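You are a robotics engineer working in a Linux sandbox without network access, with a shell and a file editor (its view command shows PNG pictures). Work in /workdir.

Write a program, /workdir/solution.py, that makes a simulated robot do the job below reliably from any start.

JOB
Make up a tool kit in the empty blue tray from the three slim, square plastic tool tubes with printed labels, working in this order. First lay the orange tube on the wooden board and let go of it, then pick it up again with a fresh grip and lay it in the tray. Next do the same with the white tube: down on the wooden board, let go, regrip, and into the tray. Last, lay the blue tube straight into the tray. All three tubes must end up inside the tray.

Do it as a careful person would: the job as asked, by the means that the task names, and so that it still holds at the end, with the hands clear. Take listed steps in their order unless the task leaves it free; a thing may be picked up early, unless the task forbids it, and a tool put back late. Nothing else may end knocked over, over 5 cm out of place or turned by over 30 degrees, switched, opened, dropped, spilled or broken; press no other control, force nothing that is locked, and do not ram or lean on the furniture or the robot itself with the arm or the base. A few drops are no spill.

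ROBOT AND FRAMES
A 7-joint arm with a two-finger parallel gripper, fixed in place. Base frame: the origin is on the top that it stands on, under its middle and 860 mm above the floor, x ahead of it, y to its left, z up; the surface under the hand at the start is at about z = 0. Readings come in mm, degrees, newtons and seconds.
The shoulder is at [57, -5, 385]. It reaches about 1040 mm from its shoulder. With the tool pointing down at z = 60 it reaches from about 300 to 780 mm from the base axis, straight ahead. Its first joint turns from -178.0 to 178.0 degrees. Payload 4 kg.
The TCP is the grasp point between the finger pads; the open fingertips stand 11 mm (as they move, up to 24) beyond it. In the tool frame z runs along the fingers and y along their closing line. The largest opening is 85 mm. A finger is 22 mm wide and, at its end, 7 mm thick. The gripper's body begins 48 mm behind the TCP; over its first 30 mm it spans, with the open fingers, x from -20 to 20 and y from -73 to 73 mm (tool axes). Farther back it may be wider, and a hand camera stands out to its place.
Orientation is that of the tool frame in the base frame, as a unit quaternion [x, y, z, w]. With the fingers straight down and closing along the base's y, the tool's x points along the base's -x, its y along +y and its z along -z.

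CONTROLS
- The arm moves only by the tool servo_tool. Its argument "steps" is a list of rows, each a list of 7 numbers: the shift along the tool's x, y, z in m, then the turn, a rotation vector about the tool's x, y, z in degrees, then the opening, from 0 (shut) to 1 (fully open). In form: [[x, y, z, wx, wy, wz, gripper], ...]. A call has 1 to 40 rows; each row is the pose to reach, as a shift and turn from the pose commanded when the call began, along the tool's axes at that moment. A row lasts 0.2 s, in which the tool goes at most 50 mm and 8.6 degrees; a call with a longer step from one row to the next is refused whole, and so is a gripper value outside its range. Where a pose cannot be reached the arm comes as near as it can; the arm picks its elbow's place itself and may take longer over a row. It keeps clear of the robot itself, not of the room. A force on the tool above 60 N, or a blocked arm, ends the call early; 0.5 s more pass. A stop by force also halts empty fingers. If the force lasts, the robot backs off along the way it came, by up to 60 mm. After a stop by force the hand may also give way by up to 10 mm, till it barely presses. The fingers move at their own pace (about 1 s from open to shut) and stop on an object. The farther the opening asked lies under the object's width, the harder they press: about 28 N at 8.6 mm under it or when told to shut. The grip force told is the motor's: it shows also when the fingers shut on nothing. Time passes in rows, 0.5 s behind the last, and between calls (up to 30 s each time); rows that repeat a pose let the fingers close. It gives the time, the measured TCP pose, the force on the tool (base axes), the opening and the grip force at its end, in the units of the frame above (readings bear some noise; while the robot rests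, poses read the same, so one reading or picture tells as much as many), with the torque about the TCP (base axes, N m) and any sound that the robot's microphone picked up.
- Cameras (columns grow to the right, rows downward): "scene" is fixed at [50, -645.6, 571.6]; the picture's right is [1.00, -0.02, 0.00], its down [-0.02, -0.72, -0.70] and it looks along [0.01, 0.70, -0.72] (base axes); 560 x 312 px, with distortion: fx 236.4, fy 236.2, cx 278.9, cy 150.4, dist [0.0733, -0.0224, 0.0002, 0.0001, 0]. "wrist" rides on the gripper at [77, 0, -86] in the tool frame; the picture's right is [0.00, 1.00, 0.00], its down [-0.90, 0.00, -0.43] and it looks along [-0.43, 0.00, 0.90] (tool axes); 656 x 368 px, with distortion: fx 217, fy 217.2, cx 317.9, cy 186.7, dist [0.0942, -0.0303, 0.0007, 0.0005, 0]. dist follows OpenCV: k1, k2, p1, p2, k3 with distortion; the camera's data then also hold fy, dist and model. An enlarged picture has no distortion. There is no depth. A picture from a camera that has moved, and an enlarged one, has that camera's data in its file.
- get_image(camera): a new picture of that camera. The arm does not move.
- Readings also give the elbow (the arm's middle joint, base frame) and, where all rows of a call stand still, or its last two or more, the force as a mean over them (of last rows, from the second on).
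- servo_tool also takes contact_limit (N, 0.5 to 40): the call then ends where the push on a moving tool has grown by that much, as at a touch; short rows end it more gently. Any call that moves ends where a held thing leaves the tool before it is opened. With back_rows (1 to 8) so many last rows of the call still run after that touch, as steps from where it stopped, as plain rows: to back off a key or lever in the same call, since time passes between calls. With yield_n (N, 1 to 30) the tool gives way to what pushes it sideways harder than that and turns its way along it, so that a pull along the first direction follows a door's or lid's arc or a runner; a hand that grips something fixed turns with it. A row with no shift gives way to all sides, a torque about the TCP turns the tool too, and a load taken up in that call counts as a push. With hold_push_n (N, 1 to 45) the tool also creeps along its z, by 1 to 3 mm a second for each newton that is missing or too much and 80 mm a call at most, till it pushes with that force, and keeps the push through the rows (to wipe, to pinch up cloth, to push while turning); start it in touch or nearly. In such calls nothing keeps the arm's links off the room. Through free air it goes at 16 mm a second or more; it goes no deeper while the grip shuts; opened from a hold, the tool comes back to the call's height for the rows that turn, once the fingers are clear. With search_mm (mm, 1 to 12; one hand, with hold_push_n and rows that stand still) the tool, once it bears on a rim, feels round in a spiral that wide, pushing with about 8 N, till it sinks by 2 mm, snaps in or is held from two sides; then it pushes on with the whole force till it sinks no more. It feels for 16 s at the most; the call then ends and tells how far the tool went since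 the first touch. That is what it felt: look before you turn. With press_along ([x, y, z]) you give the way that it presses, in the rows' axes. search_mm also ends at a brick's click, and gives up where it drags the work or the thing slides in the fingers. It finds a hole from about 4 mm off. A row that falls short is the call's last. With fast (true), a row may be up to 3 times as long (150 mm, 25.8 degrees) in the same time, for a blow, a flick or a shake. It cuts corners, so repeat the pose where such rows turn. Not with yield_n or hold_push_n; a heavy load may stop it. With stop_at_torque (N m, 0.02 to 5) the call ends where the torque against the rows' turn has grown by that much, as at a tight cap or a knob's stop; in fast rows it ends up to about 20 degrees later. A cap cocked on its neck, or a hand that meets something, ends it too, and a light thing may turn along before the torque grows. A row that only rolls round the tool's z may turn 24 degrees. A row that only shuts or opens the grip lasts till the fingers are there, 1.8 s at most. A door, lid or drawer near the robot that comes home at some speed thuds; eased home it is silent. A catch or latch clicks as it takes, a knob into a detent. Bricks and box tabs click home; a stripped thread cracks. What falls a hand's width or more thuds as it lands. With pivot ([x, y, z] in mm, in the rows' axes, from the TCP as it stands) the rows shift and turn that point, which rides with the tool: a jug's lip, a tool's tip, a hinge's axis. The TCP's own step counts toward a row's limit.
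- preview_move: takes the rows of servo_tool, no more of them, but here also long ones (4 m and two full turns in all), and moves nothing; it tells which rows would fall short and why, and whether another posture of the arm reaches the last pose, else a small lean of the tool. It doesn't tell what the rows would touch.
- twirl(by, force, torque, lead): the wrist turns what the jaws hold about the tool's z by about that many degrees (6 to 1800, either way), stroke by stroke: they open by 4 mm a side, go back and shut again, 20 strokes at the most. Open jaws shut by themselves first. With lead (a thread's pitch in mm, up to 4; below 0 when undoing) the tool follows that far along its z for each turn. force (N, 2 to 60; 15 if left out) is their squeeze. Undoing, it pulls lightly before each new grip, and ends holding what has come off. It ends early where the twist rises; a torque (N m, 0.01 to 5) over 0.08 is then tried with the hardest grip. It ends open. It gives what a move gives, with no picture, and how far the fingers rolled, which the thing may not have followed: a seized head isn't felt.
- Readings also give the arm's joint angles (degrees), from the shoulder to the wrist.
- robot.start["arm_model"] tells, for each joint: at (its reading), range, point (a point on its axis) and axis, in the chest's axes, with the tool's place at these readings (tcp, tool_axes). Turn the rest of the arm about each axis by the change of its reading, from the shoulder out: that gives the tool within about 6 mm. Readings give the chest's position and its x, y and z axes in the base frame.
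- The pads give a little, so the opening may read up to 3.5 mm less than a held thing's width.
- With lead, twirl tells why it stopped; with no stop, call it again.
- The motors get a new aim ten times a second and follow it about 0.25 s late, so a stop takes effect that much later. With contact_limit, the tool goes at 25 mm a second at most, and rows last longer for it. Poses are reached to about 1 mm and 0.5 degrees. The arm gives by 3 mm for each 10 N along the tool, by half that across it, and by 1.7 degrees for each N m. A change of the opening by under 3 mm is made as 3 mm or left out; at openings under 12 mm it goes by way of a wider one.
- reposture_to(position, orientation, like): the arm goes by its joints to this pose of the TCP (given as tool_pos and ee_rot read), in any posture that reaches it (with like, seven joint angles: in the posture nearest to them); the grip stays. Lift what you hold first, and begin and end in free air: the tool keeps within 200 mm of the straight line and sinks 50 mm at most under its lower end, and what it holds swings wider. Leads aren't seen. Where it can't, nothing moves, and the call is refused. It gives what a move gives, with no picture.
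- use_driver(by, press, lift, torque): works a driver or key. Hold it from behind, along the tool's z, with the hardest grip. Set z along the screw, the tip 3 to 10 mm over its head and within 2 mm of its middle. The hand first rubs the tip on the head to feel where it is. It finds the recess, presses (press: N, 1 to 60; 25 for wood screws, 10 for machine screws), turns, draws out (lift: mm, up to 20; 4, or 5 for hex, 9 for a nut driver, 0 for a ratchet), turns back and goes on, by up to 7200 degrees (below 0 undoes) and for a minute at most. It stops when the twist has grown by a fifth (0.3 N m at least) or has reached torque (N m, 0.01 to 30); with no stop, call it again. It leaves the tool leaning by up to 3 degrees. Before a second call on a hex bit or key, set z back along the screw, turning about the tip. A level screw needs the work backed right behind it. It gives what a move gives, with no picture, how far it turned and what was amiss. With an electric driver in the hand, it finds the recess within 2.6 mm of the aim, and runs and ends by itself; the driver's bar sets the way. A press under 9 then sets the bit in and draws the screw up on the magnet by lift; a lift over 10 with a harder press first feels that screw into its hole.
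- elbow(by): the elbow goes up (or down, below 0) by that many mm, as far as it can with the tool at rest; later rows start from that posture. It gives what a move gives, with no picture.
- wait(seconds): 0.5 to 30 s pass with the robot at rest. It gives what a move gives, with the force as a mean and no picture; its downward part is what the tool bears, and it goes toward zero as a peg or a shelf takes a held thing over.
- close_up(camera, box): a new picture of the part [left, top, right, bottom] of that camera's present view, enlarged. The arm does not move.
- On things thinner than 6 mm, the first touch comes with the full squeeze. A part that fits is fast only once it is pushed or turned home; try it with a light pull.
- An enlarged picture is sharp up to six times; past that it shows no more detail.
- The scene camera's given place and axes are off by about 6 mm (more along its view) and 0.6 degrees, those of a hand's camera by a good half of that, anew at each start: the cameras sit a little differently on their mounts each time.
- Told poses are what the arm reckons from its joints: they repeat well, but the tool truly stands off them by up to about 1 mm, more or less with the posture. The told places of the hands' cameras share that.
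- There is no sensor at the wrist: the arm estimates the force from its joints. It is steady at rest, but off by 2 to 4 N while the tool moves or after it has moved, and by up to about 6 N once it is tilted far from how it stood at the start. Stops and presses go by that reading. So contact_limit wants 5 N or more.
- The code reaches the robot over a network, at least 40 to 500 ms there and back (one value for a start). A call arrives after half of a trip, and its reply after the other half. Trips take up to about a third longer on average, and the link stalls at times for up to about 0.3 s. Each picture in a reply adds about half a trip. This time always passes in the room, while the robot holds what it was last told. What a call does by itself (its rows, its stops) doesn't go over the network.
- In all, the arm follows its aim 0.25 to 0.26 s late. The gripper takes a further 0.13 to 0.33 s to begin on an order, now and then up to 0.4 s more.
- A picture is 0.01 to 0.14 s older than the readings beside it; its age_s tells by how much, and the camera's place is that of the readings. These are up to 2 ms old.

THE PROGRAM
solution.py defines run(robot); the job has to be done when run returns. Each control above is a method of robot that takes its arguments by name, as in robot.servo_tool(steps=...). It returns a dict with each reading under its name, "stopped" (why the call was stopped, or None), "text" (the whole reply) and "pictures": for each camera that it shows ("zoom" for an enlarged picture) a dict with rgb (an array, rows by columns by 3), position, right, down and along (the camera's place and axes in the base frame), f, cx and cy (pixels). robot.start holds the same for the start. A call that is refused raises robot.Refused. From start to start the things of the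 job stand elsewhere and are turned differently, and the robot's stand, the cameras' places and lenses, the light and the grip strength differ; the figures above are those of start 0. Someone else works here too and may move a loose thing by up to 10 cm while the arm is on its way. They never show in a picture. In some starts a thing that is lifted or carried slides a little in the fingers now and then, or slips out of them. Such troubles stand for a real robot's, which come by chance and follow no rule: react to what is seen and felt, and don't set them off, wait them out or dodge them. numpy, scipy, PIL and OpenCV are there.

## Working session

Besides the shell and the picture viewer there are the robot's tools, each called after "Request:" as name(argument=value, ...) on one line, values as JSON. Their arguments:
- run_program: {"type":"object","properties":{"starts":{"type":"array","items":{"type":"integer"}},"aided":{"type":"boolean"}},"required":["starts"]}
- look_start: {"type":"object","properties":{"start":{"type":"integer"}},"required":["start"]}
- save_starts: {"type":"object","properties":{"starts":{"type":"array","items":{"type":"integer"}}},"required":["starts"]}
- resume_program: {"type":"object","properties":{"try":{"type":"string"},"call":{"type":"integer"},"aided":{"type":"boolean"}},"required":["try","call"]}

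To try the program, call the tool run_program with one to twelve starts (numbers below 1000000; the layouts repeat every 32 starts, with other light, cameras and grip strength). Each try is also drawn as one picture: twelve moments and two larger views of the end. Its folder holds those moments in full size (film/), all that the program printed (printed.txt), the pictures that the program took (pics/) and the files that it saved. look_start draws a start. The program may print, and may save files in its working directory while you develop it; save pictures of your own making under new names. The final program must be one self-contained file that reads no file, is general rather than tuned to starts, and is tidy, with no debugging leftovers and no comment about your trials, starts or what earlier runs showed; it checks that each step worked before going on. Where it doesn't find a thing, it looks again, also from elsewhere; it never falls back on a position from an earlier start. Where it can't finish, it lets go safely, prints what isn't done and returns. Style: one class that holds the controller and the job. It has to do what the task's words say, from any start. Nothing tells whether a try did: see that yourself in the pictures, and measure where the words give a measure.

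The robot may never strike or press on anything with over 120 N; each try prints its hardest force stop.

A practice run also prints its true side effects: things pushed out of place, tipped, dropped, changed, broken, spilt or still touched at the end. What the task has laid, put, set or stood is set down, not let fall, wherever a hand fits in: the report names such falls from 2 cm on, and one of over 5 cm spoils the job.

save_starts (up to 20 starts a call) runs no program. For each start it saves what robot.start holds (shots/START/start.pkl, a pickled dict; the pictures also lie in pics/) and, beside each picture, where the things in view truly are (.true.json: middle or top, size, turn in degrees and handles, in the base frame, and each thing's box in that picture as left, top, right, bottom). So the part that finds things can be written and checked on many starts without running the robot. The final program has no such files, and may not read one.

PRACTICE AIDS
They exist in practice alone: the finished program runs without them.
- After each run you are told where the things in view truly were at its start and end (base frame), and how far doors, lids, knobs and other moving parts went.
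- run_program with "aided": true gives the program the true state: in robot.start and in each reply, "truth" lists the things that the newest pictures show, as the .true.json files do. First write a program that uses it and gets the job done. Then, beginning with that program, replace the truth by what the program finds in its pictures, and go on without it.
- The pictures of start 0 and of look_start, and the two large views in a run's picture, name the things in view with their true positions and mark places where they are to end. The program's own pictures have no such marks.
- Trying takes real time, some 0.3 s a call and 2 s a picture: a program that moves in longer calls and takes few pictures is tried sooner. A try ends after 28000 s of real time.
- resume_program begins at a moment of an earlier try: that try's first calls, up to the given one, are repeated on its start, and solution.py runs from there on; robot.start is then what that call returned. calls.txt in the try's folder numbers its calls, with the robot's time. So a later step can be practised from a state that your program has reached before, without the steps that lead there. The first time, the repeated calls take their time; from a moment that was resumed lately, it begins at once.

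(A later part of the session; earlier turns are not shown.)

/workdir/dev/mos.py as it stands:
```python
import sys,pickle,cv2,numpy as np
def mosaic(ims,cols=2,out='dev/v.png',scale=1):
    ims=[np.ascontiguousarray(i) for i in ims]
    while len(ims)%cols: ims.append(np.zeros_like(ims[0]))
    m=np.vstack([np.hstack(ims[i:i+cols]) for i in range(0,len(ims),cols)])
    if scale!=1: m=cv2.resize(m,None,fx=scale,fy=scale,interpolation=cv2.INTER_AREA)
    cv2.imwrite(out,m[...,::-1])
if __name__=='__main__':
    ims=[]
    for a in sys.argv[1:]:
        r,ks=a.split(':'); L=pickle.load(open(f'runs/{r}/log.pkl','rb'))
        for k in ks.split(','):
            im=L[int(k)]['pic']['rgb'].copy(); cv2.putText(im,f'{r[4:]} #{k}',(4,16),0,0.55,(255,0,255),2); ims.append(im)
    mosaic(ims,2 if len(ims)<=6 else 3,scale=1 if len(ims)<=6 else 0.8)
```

Request:
run_program(starts=[32,33,34,36,37,38,40,42,44,48,53,55], aided=true)

```text
start 32: the program ran to its end; ended at 247 s after 109 calls; force stops 0; side effects: none; picture: runs/009_start32/film.png
truly, at the start (base frame, mm): tool tube middle [376.0, 267.0, 9.0], turned -179.0 degrees; wooden board top [350.0, 50.0, 30.0], turned 0.0 degrees; blue parts tray top [601.0, 473.0, 4.0], turned -89.0 degrees; tool tube middle [324.0, -279.0, 9.0], turned -105.0 degrees; tool tube middle [569.0, -251.0, 9.0], turned -173.0 degrees; anodised end cover middle [460.0, 50.0, 41.0], turned 12.0 degrees; wooden board middle [350.0, 50.0, 15.0], turned 3.0 degrees; steel flange middle [250.0, 80.0, 46.0], turned 0.0 degrees
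truly, at the end (base frame, mm): tool tube middle [599.0, 470.0, 13.0], turned 136.0 degrees; wooden board top [350.0, 50.0, 30.0], turned 0.0 degrees; blue parts tray top [600.0, 472.0, 4.0], turned -89.0 degrees; tool tube middle [547.0, 464.0, 13.0], turned 151.0 degrees; tool tube middle [653.0, 477.0, 13.0], turned 135.0 degrees; water bottle middle [320.0, 400.0, 144.0], turned 50.0 degrees; lid middle [320.0, 400.0, 284.0], turned 50.0 degrees; water bottle middle [325.0, 495.0, 144.0], turned 150.0 degrees; lid middle [325.0, 495.0, 284.0], turned 150.0 degrees; parts tray middle [600.0, 472.0, 18.0], turned -89.0 degrees; water bottle middle [230.0, 380.0, 144.0], turned 0.0 degrees; lid middle [230.0, 380.0, 284.0], turned 0.0 degrees; water bottle middle [230.0, 475.0, 144.0], turned 100.0 degrees; lid middle [230.0, 475.0, 284.0], turned 100.0 degrees; anodised end cover middle [460.0, 50.0, 41.0], turned 12.0 degrees; wooden board middle [350.0, 50.0, 15.0], turned 3.0 degrees
truly, parts that move: spray bottle trigger turns from 0 (shut) to 20 (open) degrees: -0 at the start, -0 to -0 on the way, -0 at the end
  70.4 find_tube [orange] -> <[349.  42.  39.] y108 p0> #9 MISS <[349.  42.  39.] y108 p0>
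 235.5 find_tube [blue] -> <[653. 477.  13.] y135 p0> #23 MISS <[653. 477.  13.] y135 p0>
..2

start 33: the program ran to its end; ended at 286 s after 138 calls; force stops 0; side effects: none; picture: runs/009_start33/film.png
truly, at the start (base frame, mm): tool tube middle [441.0, 325.0, 9.0], turned -84.0 degrees; wooden board top [369.0, 50.0, 30.0], turned 0.0 degrees; blue parts tray top [616.0, 419.0, 4.0], turned -83.0 degrees; tool tube middle [397.0, -331.0, 9.0], turned 166.0 degrees; tool tube middle [590.0, -157.0, 9.0], turned -176.0 degrees; anodised end cover middle [479.0, 50.0, 41.0], turned 12.0 degrees; wooden board middle [369.0, 50.0, 15.0], turned 3.0 degrees; steel flange middle [269.0, 80.0, 46.0], turned 0.0 degrees; lid middle [320.0, 400.0, 284.0], turned 50.0 degrees; water bottle middle [320.0, 400.0, 144.0], turned 50.0 degrees; lid middle [230.0, 380.0, 284.0], turned 0.0 degrees; water bottle middle [230.0, 380.0, 144.0], turned 0.0 degrees; lid middle [325.0, 495.0, 284.0], turned 150.0 degrees; parts tray middle [616.0, 419.0, 18.0], turned -83.0 degrees; water bottle middle [325.0, 495.0, 144.0], turned 150.0 degrees; lid middle [230.0, 475.0, 284.0], turned 100.0 degrees
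truly, at the end (base frame, mm): tool tube middle [640.0, 444.0, 13.0], turned -173.0 degrees; wooden board top [369.0, 50.0, 30.0], turned 0.0 degrees; blue parts tray top [616.0, 419.0, 4.0], turned -83.0 degrees; tool tube middle [667.0, 400.0, 13.0], turned -157.0 degrees; tool tube middle [568.0, 388.0, 13.0], turned -158.0 degrees; water bottle middle [320.0, 400.0, 144.0], turned 50.0 degrees; lid middle [320.0, 400.0, 284.0], turned 50.0 degrees; parts tray middle [616.0, 419.0, 18.0], turned -83.0 degrees; water bottle middle [325.0, 495.0, 144.0], turned 150.0 degrees; lid middle [325.0, 495.0, 284.0], turned 150.0 degrees; water bottle middle [230.0, 380.0, 144.0], turned 0.0 degrees; lid middle [230.0, 380.0, 284.0], turned 0.0 degrees; water bottle middle [230.0, 475.0, 144.0], turned 100.0 degrees; lid middle [230.0, 475.0, 284.0], turned 100.0 degrees; anodised end cover middle [479.0, 50.0, 41.0], turned 12.0 degrees; wooden board middle [369.0, 50.0, 15.0], turned 3.0 degrees
truly, parts that move: spray bottle trigger turns from 0 (shut) to 20 (open) degrees: -0 at the start, -0 to -0 on the way, -0 at the end; workbench end cabinet second drawer slides from 0 (shut) to 410 (open) mm: 0 at the start, 0 to 0 on the way, 0 at the end; workbench end cabinet third drawer slides from 0 (shut) to 410 (open) mm: 0 at the start, 0 to 0 on the way, 0 at the end
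 130.8 move [[ 393. -333.  122.   31.    0.    0.]] -> False now [ 393.1 -332.8   92.6   31.3    0.1   -0.1] F
 130.8 pick [white] -> False
 130.8 >> search_tube [white,[ 393. -333.   75.]]
 157.9 move [[ 391. -336.  123.   25.    0.    0.]] -> False now [ 390.7 -337.3  123.1   25.1    0.    -0. ] F
..8
 275.4 find_tube [blue] -> <[568. 388.  13.] y-158 p0> #30 MISS <[568. 388.  13.] y-158 p0>

start 34: the program ran to its end; ended at 236 s after 110 calls; force stops 0; side effects: none; picture: runs/009_start34/film.png
truly, at the start (base frame, mm): tool tube middle [371.0, 365.0, 9.0], turned -97.0 degrees; wooden board top [350.0, -59.0, 30.0], turned 0.0 degrees; blue parts tray top [581.0, 404.0, 4.0], turned 174.0 degrees; tool tube middle [303.0, -288.0, 9.0], turned -33.0 degrees; tool tube middle [582.0, -296.0, 9.0], turned 13.0 degrees; lid middle [270.0, 400.0, 284.0], turned 50.0 degrees; lid middle [275.0, 495.0, 284.0], turned 150.0 degrees; water bottle middle [270.0, 400.0, 144.0], turned 50.0 degrees; water bottle middle [275.0, 495.0, 144.0], turned 150.0 degrees; lid middle [180.0, 380.0, 284.0], turned 0.0 degrees; water bottle middle [180.0, 380.0, 144.0], turned 0.0 degrees; water bottle middle [180.0, 475.0, 144.0], turned 100.0 degrees; parts tray middle [581.0, 404.0, 18.0], turned 174.0 degrees; water bottle middle [-80.0, 450.0, 144.0], turned -160.0 degrees
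truly, at the end (base frame, mm): tool tube middle [607.0, 464.0, 13.0], turned -82.0 degrees; wooden board top [350.0, -59.0, 30.0], turned 0.0 degrees; blue parts tray top [581.0, 404.0, 4.0], turned 174.0 degrees; tool tube middle [565.0, 429.0, 13.0], turned 68.0 degrees; tool tube middle [596.0, 368.0, 13.0], turned 97.0 degrees; parts tray middle [581.0, 404.0, 18.0], turned 174.0 degrees; water bottle middle [270.0, 400.0, 144.0], turned 50.0 degrees; lid middle [270.0, 400.0, 284.0], turned 50.0 degrees; water bottle middle [275.0, 495.0, 144.0], turned 150.0 degrees; lid middle [275.0, 495.0, 284.0], turned 150.0 degrees; water bottle middle [180.0, 380.0, 144.0], turned 0.0 degrees; lid middle [180.0, 380.0, 284.0], turned 0.0 degrees; water bottle middle [180.0, 475.0, 144.0], turned 100.0 degrees; anodised end cover middle [460.0, -59.0, 41.0], turned 12.0 degrees
truly, parts that move: spray bottle trigger turns from 0 (shut) to 20 (open) degrees: -0 at the start, -0 to -0 on the way, -0 at the end; workbench end cabinet top drawer slides from 0 (shut) to 410 (open) mm: 0 at the start, 0 to 0 on the way, 0 at the end; workbench end cabinet second drawer slides from 0 (shut) to 410 (open) mm: 0 at the start, 0 to 0 on the way, 0 at the end; workbench end cabinet third drawer slides from 0 (shut) to 410 (open) mm: 0 at the start, 0 to 0 on the way, 0 at the end
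 223.6 find_tube [blue] -> <[596. 368.  13.] y97 p0> #23 MISS <[596. 368.  13.] y97 p0>
..1

start 36: the program ran to its end; ended at 227 s after 107 calls; force stops 0; side effects: none; picture: runs/009_start36/film.png
truly, at the start (base frame, mm): tool tube middle [466.0, 188.0, 9.0], turned 174.0 degrees; wooden board top [400.0, -22.0, 30.0], turned 0.0 degrees; blue parts tray top [626.0, 385.0, 4.0], turned -88.0 degrees; tool tube middle [325.0, -322.0, 9.0], turned -25.0 degrees; tool tube middle [715.0, -210.0, 9.0], turned 87.0 degrees; anodised end cover middle [510.0, -22.0, 41.0], turned 12.0 degrees; wooden board middle [400.0, -22.0, 15.0], turned 3.0 degrees; steel flange middle [300.0, 8.0, 46.0], turned 0.0 degrees
truly, at the end (base frame, mm): tool tube middle [586.0, 408.0, 13.0], turned -178.0 degrees; wooden board top [400.0, -22.0, 30.0], turned 0.0 degrees; blue parts tray top [626.0, 385.0, 4.0], turned -88.0 degrees; tool tube middle [586.0, 359.0, 13.0], turned 167.0 degrees; tool tube middle [581.0, 358.0, 31.0], turned -178.0 degrees; parts tray middle [626.0, 385.0, 18.0], turned -88.0 degrees; water bottle middle [320.0, 400.0, 144.0], turned 50.0 degrees; lid middle [320.0, 400.0, 284.0], turned 50.0 degrees; water bottle middle [325.0, 495.0, 144.0], turned 150.0 degrees; lid middle [325.0, 495.0, 284.0], turned 150.0 degrees; water bottle middle [230.0, 380.0, 144.0], turned 0.0 degrees; lid middle [230.0, 380.0, 284.0], turned 0.0 degrees; water bottle middle [230.0, 475.0, 144.0], turned 100.0 degrees; lid middle [230.0, 475.0, 284.0], turned 100.0 degrees; anodised end cover middle [510.0, -22.0, 41.0], turned 12.0 degrees; wooden board middle [400.0, -22.0, 15.0], turned 3.0 degrees
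truly, parts that move: workbench end cabinet top drawer slides from 0 (shut) to 410 (open) mm: 0 at the start, 0 to 0 on the way, 0 at the end; workbench end cabinet second drawer slides from 0 (shut) to 410 (open) mm: 0 at the start, 0 to 0 on the way, 0 at the end; workbench end cabinet third drawer slides from 0 (shut) to 410 (open) mm: 0 at the start, 0 to 0 on the way, 0 at the end
  65.6 find_tube [orange] -> <[404. -16.  39.] y108 p0> #9 MISS <[404. -16.  39.] y108 p0>
 185.1 find_tube [white] -> <[586. 408.  13.] y-178 p0> ERR [ 1.7 -1.4  0. ] -0.1 tilt 0 #20 MISS <[586. 408. 
 217.2 find_tube [blue] -> <[581. 358.  31.] y-178 p0> #23 MISS <[581. 358.  31.] y-178 p0>
..3

start 37: the program ran to its end; ended at 219 s after 104 calls; force stops 0; side effects: none; picture: runs/009_start37/film.png
truly, at the start (base frame, mm): tool tube middle [430.0, 239.0, 9.0], turned 6.0 degrees; wooden board top [400.0, -11.0, 30.0], turned 0.0 degrees; blue parts tray top [631.0, 375.0, 4.0], turned -155.0 degrees; tool tube middle [413.0, -339.0, 9.0], turned -174.0 degrees; tool tube middle [555.0, -239.0, 9.0], turned 110.0 degrees; anodised end cover middle [510.0, -11.0, 41.0], turned 12.0 degrees; wooden board middle [400.0, -11.0, 15.0], turned 3.0 degrees; steel flange middle [300.0, 19.0, 46.0], turned 0.0 degrees; lid middle [320.0, 400.0, 284.0], turned 50.0 degrees
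truly, at the end (base frame, mm): tool tube middle [669.0, 342.0, 13.0], turned -65.0 degrees; wooden board top [400.0, -11.0, 30.0], turned 0.0 degrees; blue parts tray top [631.0, 375.0, 4.0], turned -155.0 degrees; tool tube middle [623.0, 319.0, 13.0], turned -50.0 degrees; tool tube middle [599.0, 412.0, 13.0], turned 115.0 degrees; water bottle middle [320.0, 400.0, 144.0], turned 50.0 degrees; lid middle [320.0, 400.0, 284.0], turned 50.0 degrees; parts tray middle [631.0, 375.0, 18.0], turned -155.0 degrees; water bottle middle [325.0, 495.0, 144.0], turned 150.0 degrees; lid middle [325.0, 495.0, 284.0], turned 150.0 degrees; water bottle middle [230.0, 380.0, 144.0], turned 0.0 degrees; lid middle [230.0, 380.0, 284.0], turned 0.0 degrees; water bottle middle [230.0, 475.0, 144.0], turned 100.0 degrees; lid middle [230.0, 475.0, 284.0], turned 100.0 degrees; anodised end cover middle [510.0, -11.0, 41.0], turned 12.0 degrees; wooden board middle [400.0, -11.0, 15.0], turned 3.0 degrees
 207.9 find_tube [blue] -> <[599. 412.  13.] y115 p0> #23 MISS <[599. 412.  13.] y115 p0>
..1

start 38: the program ran to its end; ended at 240 s after 124 calls; force stops 0; side effects: none; picture: runs/009_start38/film.png
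truly, at the start (base frame, mm): tool tube middle [463.0, 368.0, 9.0], turned -90.0 degrees; wooden board top [400.0, 84.0, 30.0], turned 0.0 degrees; blue parts tray top [636.0, 331.0, 4.0], turned -87.0 degrees; tool tube middle [375.0, -262.0, 9.0], turned 125.0 degrees; tool tube middle [525.0, -156.0, 9.0], turned -133.0 degrees; lid middle [320.0, 400.0, 284.0], turned 50.0 degrees; lid middle [230.0, 380.0, 284.0], turned 0.0 degrees; water bottle middle [320.0, 400.0, 144.0], turned 50.0 degrees; lid middle [325.0, 495.0, 284.0], turned 150.0 degrees; water bottle middle [230.0, 380.0, 144.0], turned 0.0 degrees; anodised end cover middle [510.0, 84.0, 41.0], turned 12.0 degrees; steel flange middle [300.0, 114.0, 46.0], turned 0.0 degrees; wooden board middle [400.0, 84.0, 15.0], turned 3.0 degrees; lid middle [230.0, 475.0, 284.0], turned 100.0 degrees; water bottle middle [325.0, 495.0, 144.0], turned 150.0 degrees; water bottle middle [230.0, 475.0, 144.0], turned 100.0 degrees
truly, at the end (base frame, mm): tool tube middle [681.0, 353.0, 13.0], turned -162.0 degrees; wooden board top [400.0, 84.0, 30.0], turned 0.0 degrees; blue parts tray top [636.0, 331.0, 4.0], turned -88.0 degrees; tool tube middle [606.0, 307.0, 13.0], turned -178.0 degrees; tool tube middle [595.0, 355.0, 13.0], turned 17.0 degrees; parts tray middle [636.0, 331.0, 18.0], turned -88.0 degrees; water bottle middle [320.0, 400.0, 144.0], turned 50.0 degrees; lid middle [320.0, 400.0, 284.0], turned 50.0 degrees; anodised end cover middle [510.0, 84.0, 41.0], turned 12.0 degrees; water bottle middle [325.0, 495.0, 144.0], turned 150.0 degrees; lid middle [325.0, 495.0, 284.0], turned 150.0 degrees; water bottle middle [230.0, 380.0, 144.0], turned 0.0 degrees; lid middle [230.0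, 380.0, 284.0], turned 0.0 degrees; wooden board middle [400.0, 84.0, 15.0], turned 3.0 degrees; steel flange middle [300.0, 114.0, 46.0], turned 0.0 degrees; water bottle middle [230.0, 475.0, 144.0], turned 100.0 degrees
truly, parts that move: spray bottle trigger turns from 0 (shut) to 20 (open) degrees: -0 at the start, -0 to -0 on the way, -0 at the end; workbench end cabinet second drawer slides from 0 (shut) to 410 (open) mm: 0 at the start, 0 to 0 on the way, 0 at the end; workbench end cabinet third drawer slides from 0 (shut) to 410 (open) mm: 0 at the start, 0 to 0 on the way, 0 at the end
  87.9 move [[404.  74. 152.  80.   0.   0.]] -> False now [404.2  73.2 152.5  79.9  -0.    0.2] F[-0.1, 3.1, 
  87.9 pick [orange] -> False
  87.9 find_tube [orange] -> <[395.  81.  39.] y-72 p0> #12 MISS <[395.  81.  39.] y-72 p0>
 132.2 pick [white] -> False
..5
 231.1 find_tube [blue] -> <[595. 355.  13.] y17 p0> #27 MISS <[595. 355.  13.] y17 p0>

start 40: the program ran to its end; ended at 228 s after 106 calls; force stops 0; side effects: none; picture: runs/009_start40/film.png
truly, at the start (base frame, mm): tool tube middle [202.0, 431.0, 9.0], turned -135.0 degrees; wooden board top [321.0, 245.0, 30.0], turned 45.0 degrees; blue parts tray top [127.0, 726.0, 4.0], turned 124.0 degrees; tool tube middle [417.0, 74.0, 9.0], turned -126.0 degrees; tool tube middle [583.0, 332.0, 9.0], turned -46.0 degrees; anodised end cover middle [399.0, 322.0, 41.0], turned 57.0 degrees; wooden board middle [321.0, 245.0, 15.0], turned 48.0 degrees; steel flange middle [229.0, 195.0, 46.0], turned 45.0 degrees
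truly, at the end (base frame, mm): tool tube middle [77.0, 724.0, 13.0], turned -146.0 degrees; blue parts tray top [127.0, 726.0, 4.0], turned 124.0 degrees; tool tube middle [152.0, 719.0, 13.0], turned 19.0 degrees; tool tube middle [98.0, 673.0, 13.0], turned -161.0 degrees; water bottle middle [-57.0, 509.0, 144.0], turned 95.0 degrees; lid middle [-57.0, 509.0, 284.0], turned 95.0 degrees; water bottle middle [-120.0, 580.0, 144.0], turned -165.0 degrees; water bottle middle [-106.0, 431.0, 144.0], turned 45.0 degrees; parts tray middle [127.0, 726.0, 18.0], turned 124.0 degrees; water bottle middle [-173.0, 499.0, 144.0], turned 145.0 degrees; steel flange middle [229.0, 195.0, 46.0], turned 45.0 degrees; anodised end cover middle [399.0, 322.0, 41.0], turned 57.0 degrees; wooden board middle [321.0, 245.0, 15.0], turned 48.0 degrees
 137.9 find_tube [white] -> <[321. 181.  39.] y-86 p0> #15 MISS <[321. 181.  39.] y-86 p0>
 216.5 find_tube [blue] -> <[ 98. 673.  13.] y-161 p0> #22 MISS <[ 98. 673.  13.] y-161 p0>
..2

start 42: the program ran to its end; ended at 250 s after 112 calls; force stops 0; side effects: none; picture: runs/009_start42/film.png
truly, at the start (base frame, mm): tool tube middle [52.0, 554.0, 9.0], turned 155.0 degrees; wooden board top [303.0, 263.0, 30.0], turned 45.0 degrees; blue parts tray top [167.0, 660.0, 4.0], turned 39.0 degrees; tool tube middle [447.0, 48.0, 9.0], turned 131.0 degrees; tool tube middle [604.0, 249.0, 9.0], turned 110.0 degrees; water bottle middle [-56.0, 509.0, 144.0], turned 95.0 degrees; water bottle middle [-106.0, 431.0, 144.0], turned 45.0 degrees; parts tray middle [167.0, 660.0, 18.0], turned 39.0 degrees; steel flange middle [211.0, 214.0, 46.0], turned 45.0 degrees; water bottle middle [-120.0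, 580.0, 144.0], turned -165.0 degrees; anodised end cover middle [380.0, 341.0, 41.0], turned 57.0 degrees; wooden board middle [303.0, 263.0, 15.0], turned 48.0 degrees; water bottle middle [-173.0, 499.0, 144.0], turned 145.0 degrees; aluminium block middle [-198.0, 297.0, 20.0], turned 140.0 degrees
truly, at the end (base frame, mm): tool tube middle [118.0, 678.0, 13.0], turned 129.0 degrees; wooden board top [303.0, 263.0, 30.0], turned 45.0 degrees; blue parts tray top [167.0, 660.0, 4.0], turned 39.0 degrees; tool tube middle [207.0, 636.0, 13.0], turned 144.0 degrees; tool tube middle [155.0, 708.0, 13.0], turned 144.0 degrees; water bottle middle [-56.0, 509.0, 144.0], turned 95.0 degrees; parts tray middle [167.0, 660.0, 18.0], turned 39.0 degrees; water bottle middle [-120.0, 580.0, 144.0], turned -165.0 degrees; water bottle middle [-106.0, 431.0, 144.0], turned 45.0 degrees; water bottle middle [-173.0, 499.0, 144.0], turned 145.0 degrees; anodised end cover middle [380.0, 341.0, 41.0], turned 57.0 degrees; steel flange middle [211.0, 214.0, 46.0], turned 45.0 degrees; wooden board middle [303.0, 263.0, 15.0], turned 48.0 degrees
  49.0 move [[  63.  553.  122. -115.    0.    0.]] -> False now [  63.7  552.6  120.8 -115.2   -0.1    0. ] F
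  49.0 pick [orange] -> False
  49.0 find_tube [orange] -> <[ 46. 534.   9.] y147 p0> #6 MISS <[ 46. 534.   9.] y147 p0>
 237.1 find_tube [blue] -> <[155. 708.  13.] y144 p0> #23 MISS <[155. 708.  13.] y144 p0>
..4

start 44: the program ran to its end; ended at 236 s after 123 calls; force stops 0; side effects: none; picture: runs/009_start44/film.png
truly, at the start (base frame, mm): tool tube middle [435.0, 366.0, 9.0], turned 89.0 degrees; wooden board top [400.0, 8.0, 30.0], turned 0.0 degrees; blue parts tray top [654.0, 337.0, 4.0], turned -14.0 degrees; tool tube middle [380.0, -254.0, 9.0], turned -161.0 degrees; tool tube middle [528.0, -173.0, 9.0], turned 169.0 degrees; anodised end cover middle [510.0, 8.0, 41.0], turned 12.0 degrees; wooden board middle [400.0, 8.0, 15.0], turned 3.0 degrees; steel flange middle [300.0, 38.0, 46.0], turned 0.0 degrees
truly, at the end (base frame, mm): tool tube middle [628.0, 299.0, 13.0], turned -119.0 degrees; wooden board top [400.0, 8.0, 30.0], turned 0.0 degrees; blue parts tray top [654.0, 337.0, 4.0], turned -14.0 degrees; tool tube middle [657.0, 393.0, 13.0], turned -134.0 degrees; tool tube middle [673.0, 283.0, 13.0], turned -105.0 degrees; parts tray middle [654.0, 337.0, 18.0], turned -14.0 degrees; anodised end cover middle [510.0, 8.0, 41.0], turned 12.0 degrees; water bottle middle [320.0, 400.0, 144.0], turned 50.0 degrees; lid middle [320.0, 400.0, 284.0], turned 50.0 degrees; wooden board middle [400.0, 8.0, 15.0], turned 3.0 degrees; water bottle middle [325.0, 495.0, 144.0], turned 150.0 degrees; steel flange middle [300.0, 38.0, 46.0], turned 0.0 degrees; water bottle middle [230.0, 380.0, 144.0], turned 0.0 degrees; water bottle middle [230.0, 475.0, 144.0], turned 100.0 degrees
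 101.2 >> search_tray []
 226.1 find_tube [blue] -> <[673. 283.  13.] y-105 p0> #28 MISS <[673. 283.  13.] y-105 p0>
..2

start 48: the program ran to its end; ended at 291 s after 149 calls; force stops 0; side effects: none; picture: runs/009_start48/film.png
truly, at the start (base frame, mm): tool tube middle [460.0, 436.0, 9.0], turned 76.0 degrees; wooden board top [400.0, 12.0, 30.0], turned 0.0 degrees; blue parts tray top [634.0, 368.0, 4.0], turned -34.0 degrees; tool tube middle [353.0, -275.0, 9.0], turned 6.0 degrees; tool tube middle [661.0, -232.0, 9.0], turned 156.0 degrees; lid middle [320.0, 400.0, 284.0], turned 50.0 degrees; lid middle [230.0, 380.0, 284.0], turned 0.0 degrees; lid middle [230.0, 475.0, 284.0], turned 100.0 degrees; lid middle [325.0, 495.0, 284.0], turned 150.0 degrees; water bottle middle [320.0, 400.0, 144.0], turned 50.0 degrees; water bottle middle [230.0, 380.0, 144.0], turned 0.0 degrees; water bottle middle [230.0, 475.0, 144.0], turned 100.0 degrees; water bottle middle [325.0, 495.0, 144.0], turned 150.0 degrees; lid middle [-30.0, 450.0, 284.0], turned -160.0 degrees; aluminium block middle [70.0, 350.0, 20.0], turned 95.0 degrees; water bottle middle [-30.0, 450.0, 144.0], turned -160.0 degrees
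truly, at the end (base frame, mm): tool tube middle [630.0, 321.0, 13.0], turned 56.0 degrees; wooden board top [400.0, 12.0, 30.0], turned 0.0 degrees; blue parts tray top [634.0, 368.0, 4.0], turned -34.0 degrees; tool tube middle [591.0, 348.0, 13.0], turned 71.0 degrees; tool tube middle [644.0, 416.0, 13.0], turned -108.0 degrees; water bottle middle [320.0, 400.0, 144.0], turned 50.0 degrees; lid middle [320.0, 400.0, 284.0], turned 50.0 degrees; parts tray middle [634.0, 368.0, 18.0], turned -34.0 degrees; water bottle middle [325.0, 495.0, 144.0], turned 150.0 degrees; water bottle middle [230.0, 380.0, 144.0], turned 0.0 degrees; water bottle middle [230.0, 475.0, 144.0], turned 100.0 degrees; anodised end cover middle [510.0, 12.0, 41.0], turned 12.0 degrees; wooden board middle [400.0, 12.0, 15.0], turned 3.0 degrees; steel flange middle [300.0, 42.0, 46.0], turned 0.0 degrees
truly, parts that move: spray bottle trigger turns from 0 (shut) to 20 (open) degrees: -0 at the start, -0 to -0 on the way, -0 at the end; workbench end cabinet third drawer slides from 0 (shut) to 410 (open) mm: 0 at the start, 0 to 0 on the way, 0 at the end
  97.8 move [[630. 319. 120.  27.   0.   0.]] -> False now [478.8 113.5 141.7  60.3  -0.2   0. ] F[-0.8, -0.2,
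  97.8 lay [orange,tray] -> False
  97.8 >> search_tube [orange,[479. 114. 123.]]
 124.2 pick [orange] -> False
..9
 281.5 find_tube [blue] -> <[644. 416.  13.] y-108 p0> #31 MISS <[644. 416.  13.] y-108 p0>

start 53: the program ran to its end; ended at 246 s after 122 calls; force stops 0; side effects: none; picture: runs/009_start53/film.png
truly, at the start (base frame, mm): tool tube middle [529.0, 313.0, 9.0], turned -98.0 degrees; wooden board top [400.0, -10.0, 30.0], turned 0.0 degrees; blue parts tray top [630.0, 310.0, 4.0], turned 0.0 degrees; tool tube middle [327.0, -276.0, 9.0], turned 100.0 degrees; tool tube middle [670.0, -296.0, 9.0], turned -42.0 degrees; anodised end cover middle [510.0, -10.0, 41.0], turned 12.0 degrees; wooden board middle [400.0, -10.0, 15.0], turned 3.0 degrees; steel flange middle [300.0, 20.0, 46.0], turned 0.0 degrees; workbench end cabinet top drawer middle [430.0, -91.0, -162.0], slid to 0.0 (shut 0.0, open 410.0)
truly, at the end (base frame, mm): tool tube middle [612.0, 273.0, 13.0], turned -90.0 degrees; wooden board top [400.0, -10.0, 30.0], turned 0.0 degrees; blue parts tray top [630.0, 310.0, 4.0], turned 0.0 degrees; tool tube middle [651.0, 354.0, 13.0], turned 105.0 degrees; tool tube middle [650.0, 255.0, 13.0], turned -75.0 degrees; parts tray middle [630.0, 310.0, 18.0], turned 0.0 degrees; anodised end cover middle [510.0, -10.0, 41.0], turned 12.0 degrees; water bottle middle [320.0, 400.0, 144.0], turned 50.0 degrees; lid middle [320.0, 400.0, 284.0], turned 50.0 degrees; wooden board middle [400.0, -10.0, 15.0], turned 3.0 degrees; steel flange middle [300.0, 20.0, 46.0], turned 0.0 degrees; water bottle middle [325.0, 495.0, 144.0], turned 150.0 degrees; lid middle [325.0, 495.0, 284.0], turned 150.0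 degrees; water bottle middle [230.0, 380.0, 144.0], turned 0.0 degrees; lid middle [230.0, 380.0, 284.0], turned 0.0 degrees; water bottle middle [230.0, 475.0, 144.0], turned 100.0 degrees
truly, parts that move: workbench end cabinet top drawer slides from 0 (shut) to 410 (open) mm: 0 at the start, 0 to 0 on the way, 0 at the end; workbench end cabinet second drawer slides from 0 (shut) to 410 (open) mm: 0 at the start, 0 to 0 on the way, 0 at the end; workbench end cabinet third drawer slides from 0 (shut) to 410 (open) mm: 0 at the start, 0 to 0 on the way, 0 at the end
  65.3 find_tube [orange] -> <[403. -13.  39.] y-132 p0> #9 MISS <[403. -13.  39.] y-132 p0>
 104.5 >> search_tube [white,[611. 272. 120.  64.   0.  -0.]]
 148.5 find_tube [white] -> <[403. -17.  39.] y108 p0> #18 MISS <[403. -17.  39.] y108 p0>
 164.3 find_tube [white] -> <[403. -17.  39.] y108 p0> #20 MISS <[403. -17.  39.] y108 p0>
..6
 238.8 find_tube [blue] -> <[650. 255.  13.] y-75 p0> #27 MISS <[650. 255.  13.] y-75 p0>

start 55: the program ran to its end; ended at 261 s after 136 calls; force stops 0; side effects: none; picture: runs/009_start55/film.png
truly, at the start (base frame, mm): tool tube middle [470.0, 401.0, 9.0], turned -95.0 degrees; wooden board top [400.0, 94.0, 30.0], turned 0.0 degrees; blue parts tray top [581.0, 402.0, 4.0], turned -6.0 degrees; tool tube middle [329.0, -264.0, 9.0], turned -36.0 degrees; tool tube middle [520.0, -143.0, 9.0], turned -101.0 degrees; lid middle [320.0, 400.0, 284.0], turned 50.0 degrees; lid middle [230.0, 380.0, 284.0], turned 0.0 degrees; lid middle [230.0, 475.0, 284.0], turned 100.0 degrees; lid middle [325.0, 495.0, 284.0], turned 150.0 degrees; water bottle middle [320.0, 400.0, 144.0], turned 50.0 degrees; water bottle middle [230.0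, 380.0, 144.0], turned 0.0 degrees; water bottle middle [230.0, 475.0, 144.0], turned 100.0 degrees; water bottle middle [325.0, 495.0, 144.0], turned 150.0 degrees; steel flange middle [300.0, 124.0, 46.0], turned 0.0 degrees; aluminium block middle [70.0, 350.0, 20.0], turned 95.0 degrees; water bottle middle [-30.0, 450.0, 144.0], turned -160.0 degrees
truly, at the end (base frame, mm): tool tube middle [568.0, 355.0, 13.0], turned -50.0 degrees; wooden board top [400.0, 94.0, 30.0], turned 0.0 degrees; blue parts tray top [581.0, 402.0, 4.0], turned -6.0 degrees; tool tube middle [611.0, 425.0, 13.0], turned 85.0 degrees; tool tube middle [562.0, 456.0, 13.0], turned 100.0 degrees; water bottle middle [320.0, 400.0, 144.0], turned 50.0 degrees; lid middle [320.0, 400.0, 284.0], turned 50.0 degrees; water bottle middle [325.0, 495.0, 144.0], turned 150.0 degrees; lid middle [325.0, 495.0, 284.0], turned 150.0 degrees; parts tray middle [581.0, 402.0, 18.0], turned -6.0 degrees; water bottle middle [230.0, 380.0, 144.0], turned 0.0 degrees; lid middle [230.0, 380.0, 284.0], turned 0.0 degrees; water bottle middle [230.0, 475.0, 144.0], turned 100.0 degrees; lid middle [230.0, 475.0, 284.0], turned 100.0 degrees; anodised end cover middle [510.0, 94.0, 41.0], turned 12.0 degrees; steel flange middle [300.0, 124.0, 46.0], turned 0.0 degrees
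truly, parts that move: spray bottle trigger turns from 0 (shut) to 20 (open) degrees: -0 at the start, -0 to -0 on the way, -0 at the end; workbench end cabinet second drawer slides from 0 (shut) to 410 (open) mm: 0 at the start, 0 to 0 on the way, 0 at the end; workbench end cabinet third drawer slides from 0 (shut) to 410 (open) mm: 0 at the start, 0 to 0 on the way, 0 at the end
  62.2 find_tube [orange] -> <[405.  96.  39.] y-87 p0> #9 MISS <[405.  96.  39.] y-87 p0>
  76.5 find_tube [orange] -> <[405.  96.  39.] y-87 p0> #11 MISS <[405.  96.  39.] y-87 p0>
  87.1 move [[406.  84. 152.  79.   0.   0.]] -> False now [405.7  84.6 142.8  79.3   0.2  -0.2] F[0.0, 1.1, -
  87.1 pick [orange] -> False
..12
 249.2 find_tube [blue] -> <[562. 456.  13.] y100 p0> #29 MISS <[562. 456.  13.] y100 p0>
```

```bash
cd /workdir && for s in 33 38 42 48 55; do echo "== $s"; grep -n -B3 -A3 -E "(pick|lay) \[[a-z,]*\] -> False" runs/009_start$s/log.txt | grep -E "move|set_open|find_tube|False" | sed -E 's/TEXT (.{0,170}).*/TEXT \1/' | cut -c1-330; done
```

```text
== 33
53- 128.0 set_opening [6.00] -> None open 18.0 z 26.9 F[-2.5, 1.9, -0.9] 
54- 129.3 move [[ 393. -333.   42.   31.   -0.    0.]] -> True now [ 393.3 -333.3   41.7   30.6    0.    -0. ] F[-0.9, 1.9, -1.1] open 18.0 g38  inhand [ 3.8 -0.2 17.7] tilt 0
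55- 130.8 move [[ 393. -333.  122.   31.    0.    0.]] -> False now [ 393.1 -332.8   92.6   31.3    0.1   -0.1] F[-1.4, 2.6, -0.5] open 6.4 g0 stopped in row 5: the held thing left the tool; the commanded pose is  inhand [ 1.2  1.8 83.6] tilt 0 j[-35.  48.  15. 102. -21.  33.  50.] TEXT time: 130.8 | tool_pos: [393.1, -332.8, 92
56: 130.8 pick [white] -> False
57- 130.8 find_tube [white] -> None #15
65- 154.7 set_opening [6.00] -> None open 18.0 z 26.4 F[-2.2, 0.9, 0.3] 
66- 156.0 move [[ 391. -336.   41.   25.   -0.    0.]] -> True now [ 390.6 -335.9   41.6   24.9   -0.1    0.1] F[-2.2, 1.8, -0.8] open 18.0 g38  inhand [ 3.3 -1.1 17.6] tilt 0
67- 157.9 move [[ 391. -336.  123.   25.    0.    0.]] -> False now [ 390.7 -337.3  123.1   25.1    0.    -0. ] F[-1.9, 0.8, 0.4] open 6.4 g0 stopped in row 8: the held thing left the tool; the commanded pose is  inhand [  1.1 -26.4 114.1] tilt 90 j[-35.  44.  17. 102. -20.  37.  42.] TEXT time: 157.9 | tool_pos: [390.7, -337.3,
68: 157.9 pick [white] -> False
69- 157.9 find_tube [white] -> <[ 397.8 -314.4    9. ] y152 p0 s0.54> ERR [-3.2 -1.4  0. ] 0.3 tilt 90 #18
71- 159.7 find_tube [white] -> <[ 397.5 -314.2    9. ] y153 p0 s0.83> ERR [-3.5 -1.2  0. ] 0.6 tilt 90 #19
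73- 168.2 set_opening [6.00] -> None open 18.0 z 26.8 F[-2.4, 1.6, 0.1] 
74- 169.5 move [[ 398. -315.   42.   16.    0.   -0.]] -> True now [ 398.2 -314.2   42.6   15.6    0.1   -0.1] F[-0.8, 2.2, -0.5] open 18.0 g38  inhand [ 1.9 -0.1 17.6] tilt 90
75- 171.2 move [[ 398. -314.  122.   16.    0.    0.]] -> False now [ 397.2 -314.8  119.6   15.7    0.1   -0.1] F[-2.8, 1.6, 0.0] open 6.1 g0 stopped in row 6: the held thing left the tool; the commanded pose is  inhand [  2.7  32.3 110.7] tilt 180 j[-32.  44.  18. 104. -21.  35.  35.] TEXT time: 171.2 | tool_pos: [397.2, -314.8
76: 171.2 pick [white] -> False
77- 171.2 find_tube [white] -> <[ 380.8 -345.7    9. ] y172 p0 s0.81> ERR [-4.2 -0.7  0. ] 0.2 tilt 180 #20
79- 173.6 find_tube [white] -> <[ 381.7 -346.8    9. ] y-8 p0 s0.86> ERR [-3.3 -1.8  0. ] 0.2 tilt 180 #21
== 38
33-  84.4 set_opening [6.00] -> None open 17.9 z 57.0 F[1.2, 3.0, 0.9] 
34-  85.6 move [[404.  73.  72.  80.  -0.   0.]] -> True now [403.4  74.1  71.7  79.8  -0.4   0.1] F[0.1, 3.3, 0.2] open 17.9 g29  inhand [ 7.9 -0.  17.7] tilt 0
35-  87.9 move [[404.  74. 152.  80.   0.   0.]] -> False now [404.2  73.2 152.5  79.9  -0.    0.2] F[-0.1, 3.1, 0.6] open 6.1 g0 stopped in row 8: the held thing left the tool; the commanded pose is  inhand [  7.8  -8.9 113.5] tilt 0 j[ -5.  33. -23. 123.  26.  28.  54.] TEXT time: 87.9 | tool_pos: [404.2, 73.2, 152.5] | ee_rot
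36:  87.9 pick [orange] -> False
37-  87.9 find_tube [orange] -> <[395.  81.  39.] y-72 p0> #12 MISS <[395.  81.  39.] y-72 p0>
39-  90.1 find_tube [orange] -> <[392.6  84.9  39. ] y107 p0 s0.62> ERR [-2.4  3.9  0. ] -1.1 tilt 0 #13
61- 128.7 set_opening [6.00] -> None open 6.7 z 26.4 F[1.2, 0.7, 3.7] 
62- 130.4 set_opening [48] -> None open 48.3 z 26.4 F[1.1, 0.7, 3.8] 
63: 132.2 pick [white] -> False
65- 133.2 find_tube [white] -> <[ 459.  -242.9    9. ] y128 p0 s0.70> ERR [ 4.  -2.9  0. ] 0.4 tilt 0 #17
== 42
14-  46.0 set_opening [6.00] -> None open 17.9 z 27.1 F[0.1, -0.1, -0.5] 
15-  47.3 move [[  63.  553.   42. -115.    0.   -0.]] -> True now [  63.4  553.    42.1 -115.2    0.    -0. ] F[-0.7, -0.6, -1.4] open 17.9 g36  inhand [-10.6  -0.5  18.1] tilt 0
16-  49.0 move [[  63.  553.  122. -115.    0.    0.]] -> False now [  63.7  552.6  120.8 -115.2   -0.1    0. ] F[-1.6, 0.2, -2.8] open 6.2 g0 stopped in row 6: the held thing left the tool; the commanded pose is  inhand [ -7.7  24.4 111.8] tilt 90 j[  79.   53.  -19.   83.   20.   48. -130.] TEXT time: 49.0 | tool_pos: [63.7, 5
17:  49.0 pick [orange] -> False
18-  49.0 find_tube [orange] -> <[ 46. 534.   9.] y147 p0> #6 MISS <[ 46. 534.   9.] y147 p0>
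20-  51.6 find_tube [orange] -> <[ 47.3 536.7   9. ] y147 p0 s0.96> ERR [1.3 2.7 0. ] -0.0 tilt 90 #7
== 48
40-  97.8 move [[630. 319. 120.  27.   0.   0.]] -> False now [478.8 113.5 141.7  60.3  -0.2   0. ] F[-0.8, -0.2, 0.4] open 6.0 g0 stopped in row 6: the held thing left the tool; the commanded pose is  inhand [-38.9   7.5 102.7] tilt 0 j[  5.  40. -14. 108.  16.  34.  46.] TEXT time: 97.8 | tool_pos: [478.8, 113.5, 141.7] | ee_r
41:  97.8 lay [orange,tray] -> False
42-  97.8 find_tube [orange] -> None #12
50- 120.6 set_opening [6.00] -> None open 6.3 z 59.0 F[-0.1, 0.1, 0.4] 
51- 122.4 set_opening [38] -> None open 38.4 z 59.0 F[0.0, 0.1, 0.4] 
52: 124.2 pick [orange] -> False
54- 126.7 find_tube [orange] -> None #15
121- 247.9 set_opening [6.00] -> None open 18.0 z 26.7 F[0.2, -0.6, 1.7] 
122- 249.1 move [[ 663. -231.   42.   -3.    0.   -0.]] -> True now [ 663.9 -231.5   42.    -2.9    0.2   -0. ] F[0.2, 0.1, -0.7] open 18.0 g23  inhand [-2.   0.3 18. ] tilt 0
123- 250.7 move [[ 664. -231.  121.   -3.    0.    0.]] -> False now [ 663.5 -231.6  117.3   -2.9   -0.1   -0.1] F[0.3, 0.1, -0.6] open 6.9 g0 stopped in row 6: the held thing left the tool; the commanded pose is  inhand [  0.3  11.1 108.3] tilt 0 j[-19.  62.   5.  57.  -5.  61.   0.] TEXT time: 250.7 | tool_pos: [663.5, -231.6,
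124: 250.7 pick [blue] -> False
125- 250.7 find_tube [blue] -> <[ 659. -242.    9.] y121 p0> #28 MISS <[ 659. -242.    9.] y121 p0>
127- 253.5 find_tube [blue] -> <[ 661.5 -243.7    9. ] y121 p0 s0.98> ERR [ 2.5 -1.7  0. ] -0.1 tilt 0 #29
== 55
33-  84.4 set_opening [6.00] -> None open 17.9 z 56.6 F[-0.9, -0.1, 0.4] 
34-  85.5 move [[405.  85.  72.  79.  -0.   0.]] -> True now [405.4  84.6  71.7  79.3  -0.1   0.4] F[-0.1, -0.7, -0.6] open 17.9 g27  inhand [12.3  0.3 17.8] tilt 0
35-  87.1 move [[406.  84. 152.  79.   0.   0.]] -> False now [405.7  84.6 142.8  79.3   0.2  -0.2] F[0.0, 1.1, -0.5] open 6.7 g0 stopped in row 6: the held thing left the tool; the commanded pose is  inhand [ 13.9  -0.4 103.7] tilt 0 j[ -2.  35. -21. 123.  28.  27.  52.] TEXT time: 87.1 | tool_pos: [405.7, 84.6, 142.8] | ee_rot
36:  87.1 pick [orange] -> False
37-  87.1 find_tube [orange] -> <[405.  98.  39.] y-87 p0> #12 MISS <[405.  98.  39.] y-87 p0>
39-  89.0 find_tube [orange] -> <[405.  98.  39.] y-87 p0> #13 MISS <[405.  98.  39.] y-87 p0>
46- 104.0 move [[550. 349. 120.  49.   0.   0.]] -> False now [550.3 349.  120.5  48.4   0.4  -0.3] F[0.1, 0.4, 1.0] open 6.7 g0 stopped in row 14: the held thing left the tool; the commanded pose is inhand [  8.5  18.2 107.6] tilt 180 j[ 26.  58. -19.  70.  21.  55.  35.] TEXT time: 104.0 | tool_pos: [550.3, 349.0, 120.5] | ee_
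47: 104.0 lay [orange,tray] -> False
48- 104.0 find_tube [orange] -> <[570. 355.  13.] y-109 p0> #14 MISS <[570. 355.  13.] y-109 p0>
50- 106.0 find_tube [orange] -> <[569.1 349.7  13. ] y71 p0 s0.85> ERR [-0.9 -5.3  0. ] -0.1 tilt 180 #15
111- 215.3 set_opening [6.00] -> None open 6.1 z 26.7 F[0.3, 0.4, 2.1] 
112- 217.3 set_opening [48] -> None open 48.3 z 26.7 F[0.2, 0.2, 2.1] 
113: 219.0 pick [blue] -> False
115- 220.0 find_tube [blue] -> <[ 462. -130.    9.] y-99 p0> #26 MISS <[ 462. -130.    9.] y-99 p0>
```

```bash
cd /workdir && grep -h "measure_held" runs/009_*/log.txt | sed -E 's/.*None//' | awk '{print}' | cut -c1-90 | grep -vE "tilt 0 " ; echo; grep -h "measure_held" runs/009_*/log.txt | python3 -c "
import sys,re,numpy as np
for l in sys.stdin:
    m=re.search(r'ERR \[(.*?)\]',l); e=np.array(m.group(1).split(),float)
    if np.abs(e).max()>4.5: print(l.strip())
"; grep -h "SOUND" runs/009_*/log.txt | sed -E 's/.*SOUND/SOUND/' | cut -c1-150 | sort | uniq -c;  grep -h TEXT runs/009_start48/log.txt | head -1 | sed -E 's/.*TEXT//'
```

```text
<[ 0.5  0.  18.3] y0 p0> ERR [-0.7 -0.3 -1.6] -0.3 tilt 8 #22
<[-0.   0.  18.5] y0 p0> ERR [-2.   0.2 -0.5] -0.1 tilt 2 #12
<[ 0.1  0.  18.8] y0 p0> ERR [ 0.  -3.2 -0.4] -0.1 tilt 180 #22
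<[11.7  0.  17.9] y0 p0> ERR [-3.2 -1.1  0.4] 0.1 tilt 180 #26
<[ 0.6 -0.  18.1] y0 p0> ERR [-1.7 -0.3  0.1] 0.4 tilt 1 #29
<[33.6  0.  23.6] y0 p0> ERR [-1.2  5.5 -0.3] -0.0 tilt 5 #8
<[-0.6 -0.  17.6] y0 p0> ERR [ 0.  -3.7 -0.5] 0.4 tilt 1 #12
<[-0.4  0.  18.6] y0 p0> ERR [0.6 1.9 0.2] 0.2 tilt 1 #19
<[-0.3  0.  17.6] y0 p0> ERR [-0.8  3.1  1.5] -0.2 tilt 1 #22
<[ 0.8 -0.  18. ] y0 p0> ERR [ 1.3 -2.8  0.4] 0.4 tilt 1 #8
<[ 0.3 -0.  18.3] y0 p0> ERR [-1.1  3.3 -0. ] -0.0 tilt 1 #8
<[-23.4  -0.   17.8] y0 p0> ERR [-3.9  5.2 -0.3] -0.4 tilt 1 #19
<[ 0.5  0.  17.6] y0 p0> ERR [ 2.8  2.8 -0.6] -0.2 tilt 1 #19
<[-0.6 -0.  17.8] y0 p0> ERR [4.3 0.9 2.2] 0.5 tilt 2 #26
<[-0.3  0.  18.2] y0 p0> ERR [-3.8 62.2  0.6] -0.5 tilt 1 #14
<[23.9  0.  19.9] y0 p0> ERR [ 1.8  1.1 -1.2] -0.2 tilt 4 #18
<[23.3 -0.  17.9] y0 p0> ERR [-0.9  0.  -0.5] -0.1 tilt 1 #21
<[-33.9  -0.   17.7] y0 p0> ERR [-0.8  1.   0.4] 0.4 tilt 90 #8
<[-12.7   0.   17.9] y0 p0> ERR [-1.6  0.1 -0.3] -0.1 tilt 91 #12
<[-0.2  0.  17.5] y0 p0> ERR [-1.6  0.5  2.5] 0.5 tilt 1 #19
<[-34.7  -0.   17.8] y0 p0> ERR [-2.3 -5.2  0.1] -0.3 tilt 1 #17
<[ 0.3  0.  18.1] y0 p0> ERR [-2.6 -5.  -0.1] -0.7 tilt 1 #20
<[-0.4  0.  17.6] y0 p0> ERR [ 0.5  2.  -0.4] -0.4 tilt 1 #25
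<[-0.1 -0.  17.8] y0 p0> ERR [ 0.2 -1.   0.1] -0.3 tilt 1 #12
<[-1.  -0.  18.5] y0 p0> ERR [-0.5  2.3 -0.3] -0.2 tilt 1 #17
<[-0.8 -0.  18.5] y0 p0> ERR [ 2.  -5.  -0.1] -0.0 tilt 179 #16
<[11.8  0.  17.2] y0 p0> ERR [-0.5 -2.9  1.9] -0.3 tilt 3 #23
<[-0.5 -0.  17.6] y0 p0> ERR [-0.2  2.1  1.7] -0.0 tilt 2 #28

59.8 measure_held [] -> None<[33.6  0.  23.6] y0 p0> ERR [-1.2  5.5 -0.3] -0.0 tilt 5 #8
207.7 measure_held [] -> None<[-0.3  0.  17.8] y0 p0> ERR [ 1.8 -0.2 88.2] 14.7 tilt 0 #22
123.6 measure_held [] -> None<[-1.1 -0.  18.2] y0 p0> ERR [-0.  -5.1  0. ] -0.2 tilt 0 #15
165.3 measure_held [] -> None<[-23.4  -0.   17.8] y0 p0> ERR [-3.9  5.2 -0.3] -0.4 tilt 1 #19
128.5 measure_held [] -> None<[-0.3  0.  18.2] y0 p0> ERR [-3.8 62.2  0.6] -0.5 tilt 1 #14
57.5 measure_held [] -> None<[23.8  0.  19.6] y0 p0> ERR [ 0.2 -5.7 -0.5] -0.2 tilt 0 #9
117.0 measure_held [] -> None<[-34.7  -0.   17.8] y0 p0> ERR [-2.3 -5.2  0.1] -0.3 tilt 1 #17
146.4 measure_held [] -> None<[ 0.3  0.  18.1] y0 p0> ERR [-2.6 -5.  -0.1] -0.7 tilt 1 #20
216.4 measure_held [] -> None<[-0.2 -0.  18.5] y0 p0> ERR [-1.  -5.1 -0.5] -0.2 tilt 0 #27
120.2 measure_held [] -> None<[-0.8 -0.  18.5] y0 p0> ERR [ 2.  -5.  -0.1] -0.0 tilt 179 #16
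 time: 97.8 | tool_pos: [478.8, 113.5, 141.7] | ee_rot: [0.791, 0.612, -0.001, -0.001] | ft_force: [-0.8, -0.2, 0.4] | torque: [-0.1, -0.31, 0.19] | opening: 6.0 | grip_force: 0.1 | joint angles: [5.3, 39.7, -14.1, 107.8, 15.9, 34.5, 45.9] | elbow: [327.2, 19.0, 709.0] | joints allow a turn about the tool's z of: [290.0, -170.0] | chest position: [-0.1, 0.1, 384.8] | chest axes: [[1.0, 0.0, 0.0], [0.0, 1.0, 0.0], [0.0, 0.0, 1.0]] | heard: thud | stopped in row 6: the held thing left the tool; the commanded pose is now the measured one
```

```bash
cd /workdir && grep -n "62.2" runs/009_*/log.txt | cut -c1-100; sed -n 41,62p runs/009_start48/log.txt | cut -c1-200; grep -n "88.2\]" runs/009_*/log.txt | cut -c1-60;  grep -n "tilt 8 " runs/009_*/log.txt | cut -c1-60; python3 dev/mos.py 009_start48:12,13,14,15 009_start36:20,21 009_start33:15,18,20
```

```text
runs/009_start40/log.txt:59: 128.5 measure_held [] -> None<[-0.3  0.  18.2] y0 p0> ERR [-3.8 62.2  0
runs/009_start55/log.txt:25:  62.2 lay [orange,board] -> True
runs/009_start55/log.txt:26:  62.2 find_tube [orange] -> <[405.  96.  39.] y-87 p0> #9 MISS <[405.  
runs/009_start55/log.txt:27:  62.2 lies_on [orange,board] -> True
runs/009_start55/log.txt:28:  62.2 transfer [orange,board] -> None
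  97.8 lay [orange,tray] -> False
  97.8 find_tube [orange] -> None #12
  97.8 >> search_tube [orange,[479. 114. 123.]]
 106.6 find_slab [[260. 140.  35.]] -> <[638.3 374.   17.5] y57 p0 s0.90> ERR [ 4.3  6.  13.5] 0.8 tilt None
 106.6 find_tube [orange] -> <[479.5  76.1  39. ] y48 p0 s0.53> ERR [3.5 2.1 0. ] -0.1 tilt 0 #13
 106.6 search_tube [orange,[479. 114. 123.]] -> <[479.5  76.1  39. ] y48 p0 s0.53>
 106.6 choose_grasp [] -> [501. 103.  59.  35.   4.  -4.] w38 room0.95
 112.5 find_tube [orange] -> <[476.8  76.9  39. ] y47 p0 s0.74> ERR [0.8 2.9 0. ] -1.1 tilt 0 #14
 112.5 choose_grasp [] -> [499. 103.  59.  34.   4.  -4.] w38 room0.97
 120.6 set_opening [6.00] -> None open 6.3 z 59.0 F[-0.1, 0.1, 0.4] 
 122.4 set_opening [38] -> None open 38.4 z 59.0 F[0.0, 0.1, 0.4] 
 124.2 pick [orange] -> False
 124.2 choose_grasp [] -> [492.  96.  59.  34.   4.  -4.] w31 room0.85
 126.7 find_tube [orange] -> None #15
 126.7 >> search_tube [orange,[477.  77.  39.]]
 133.5 find_slab [[260. 140.  35.]] -> <[638.7 374.   17.5] y57 p0 s0.92> ERR [ 4.7  6.  13.5] 0.6 tilt None
 133.5 find_tube [orange] -> <[413.   61.5  39. ] y47 p0 s0.61> ERR [3.  3.5 0. ] -0.5 tilt 0 #16
 133.5 search_tube [orange,[477.  77.  39.]] -> <[413.   61.5  39. ] y47 p0 s0.61>
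 133.5 choose_grasp [] -> [405.  53.  57.  38.   0.   0.] w48 room1.00
 139.6 find_tube [orange] -> <[412.   59.6  39. ] y48 p0 s0.80> ERR [2.  1.6 0. ] 0.9 tilt 0 #17
 139.6 choose_grasp [] -> [404.  51.  57.  40.   0.   0.] w48 room1.00
 147.8 set_opening [6.00] -> None open 18.0 z 56.8 F[-0.7, -0.5, 1.4] 
runs/009_start36/log.txt:98: 207.7 measure_held [] -> None<[
runs/009_start32/log.txt:98: 224.3 measure_held [] -> None<[
```

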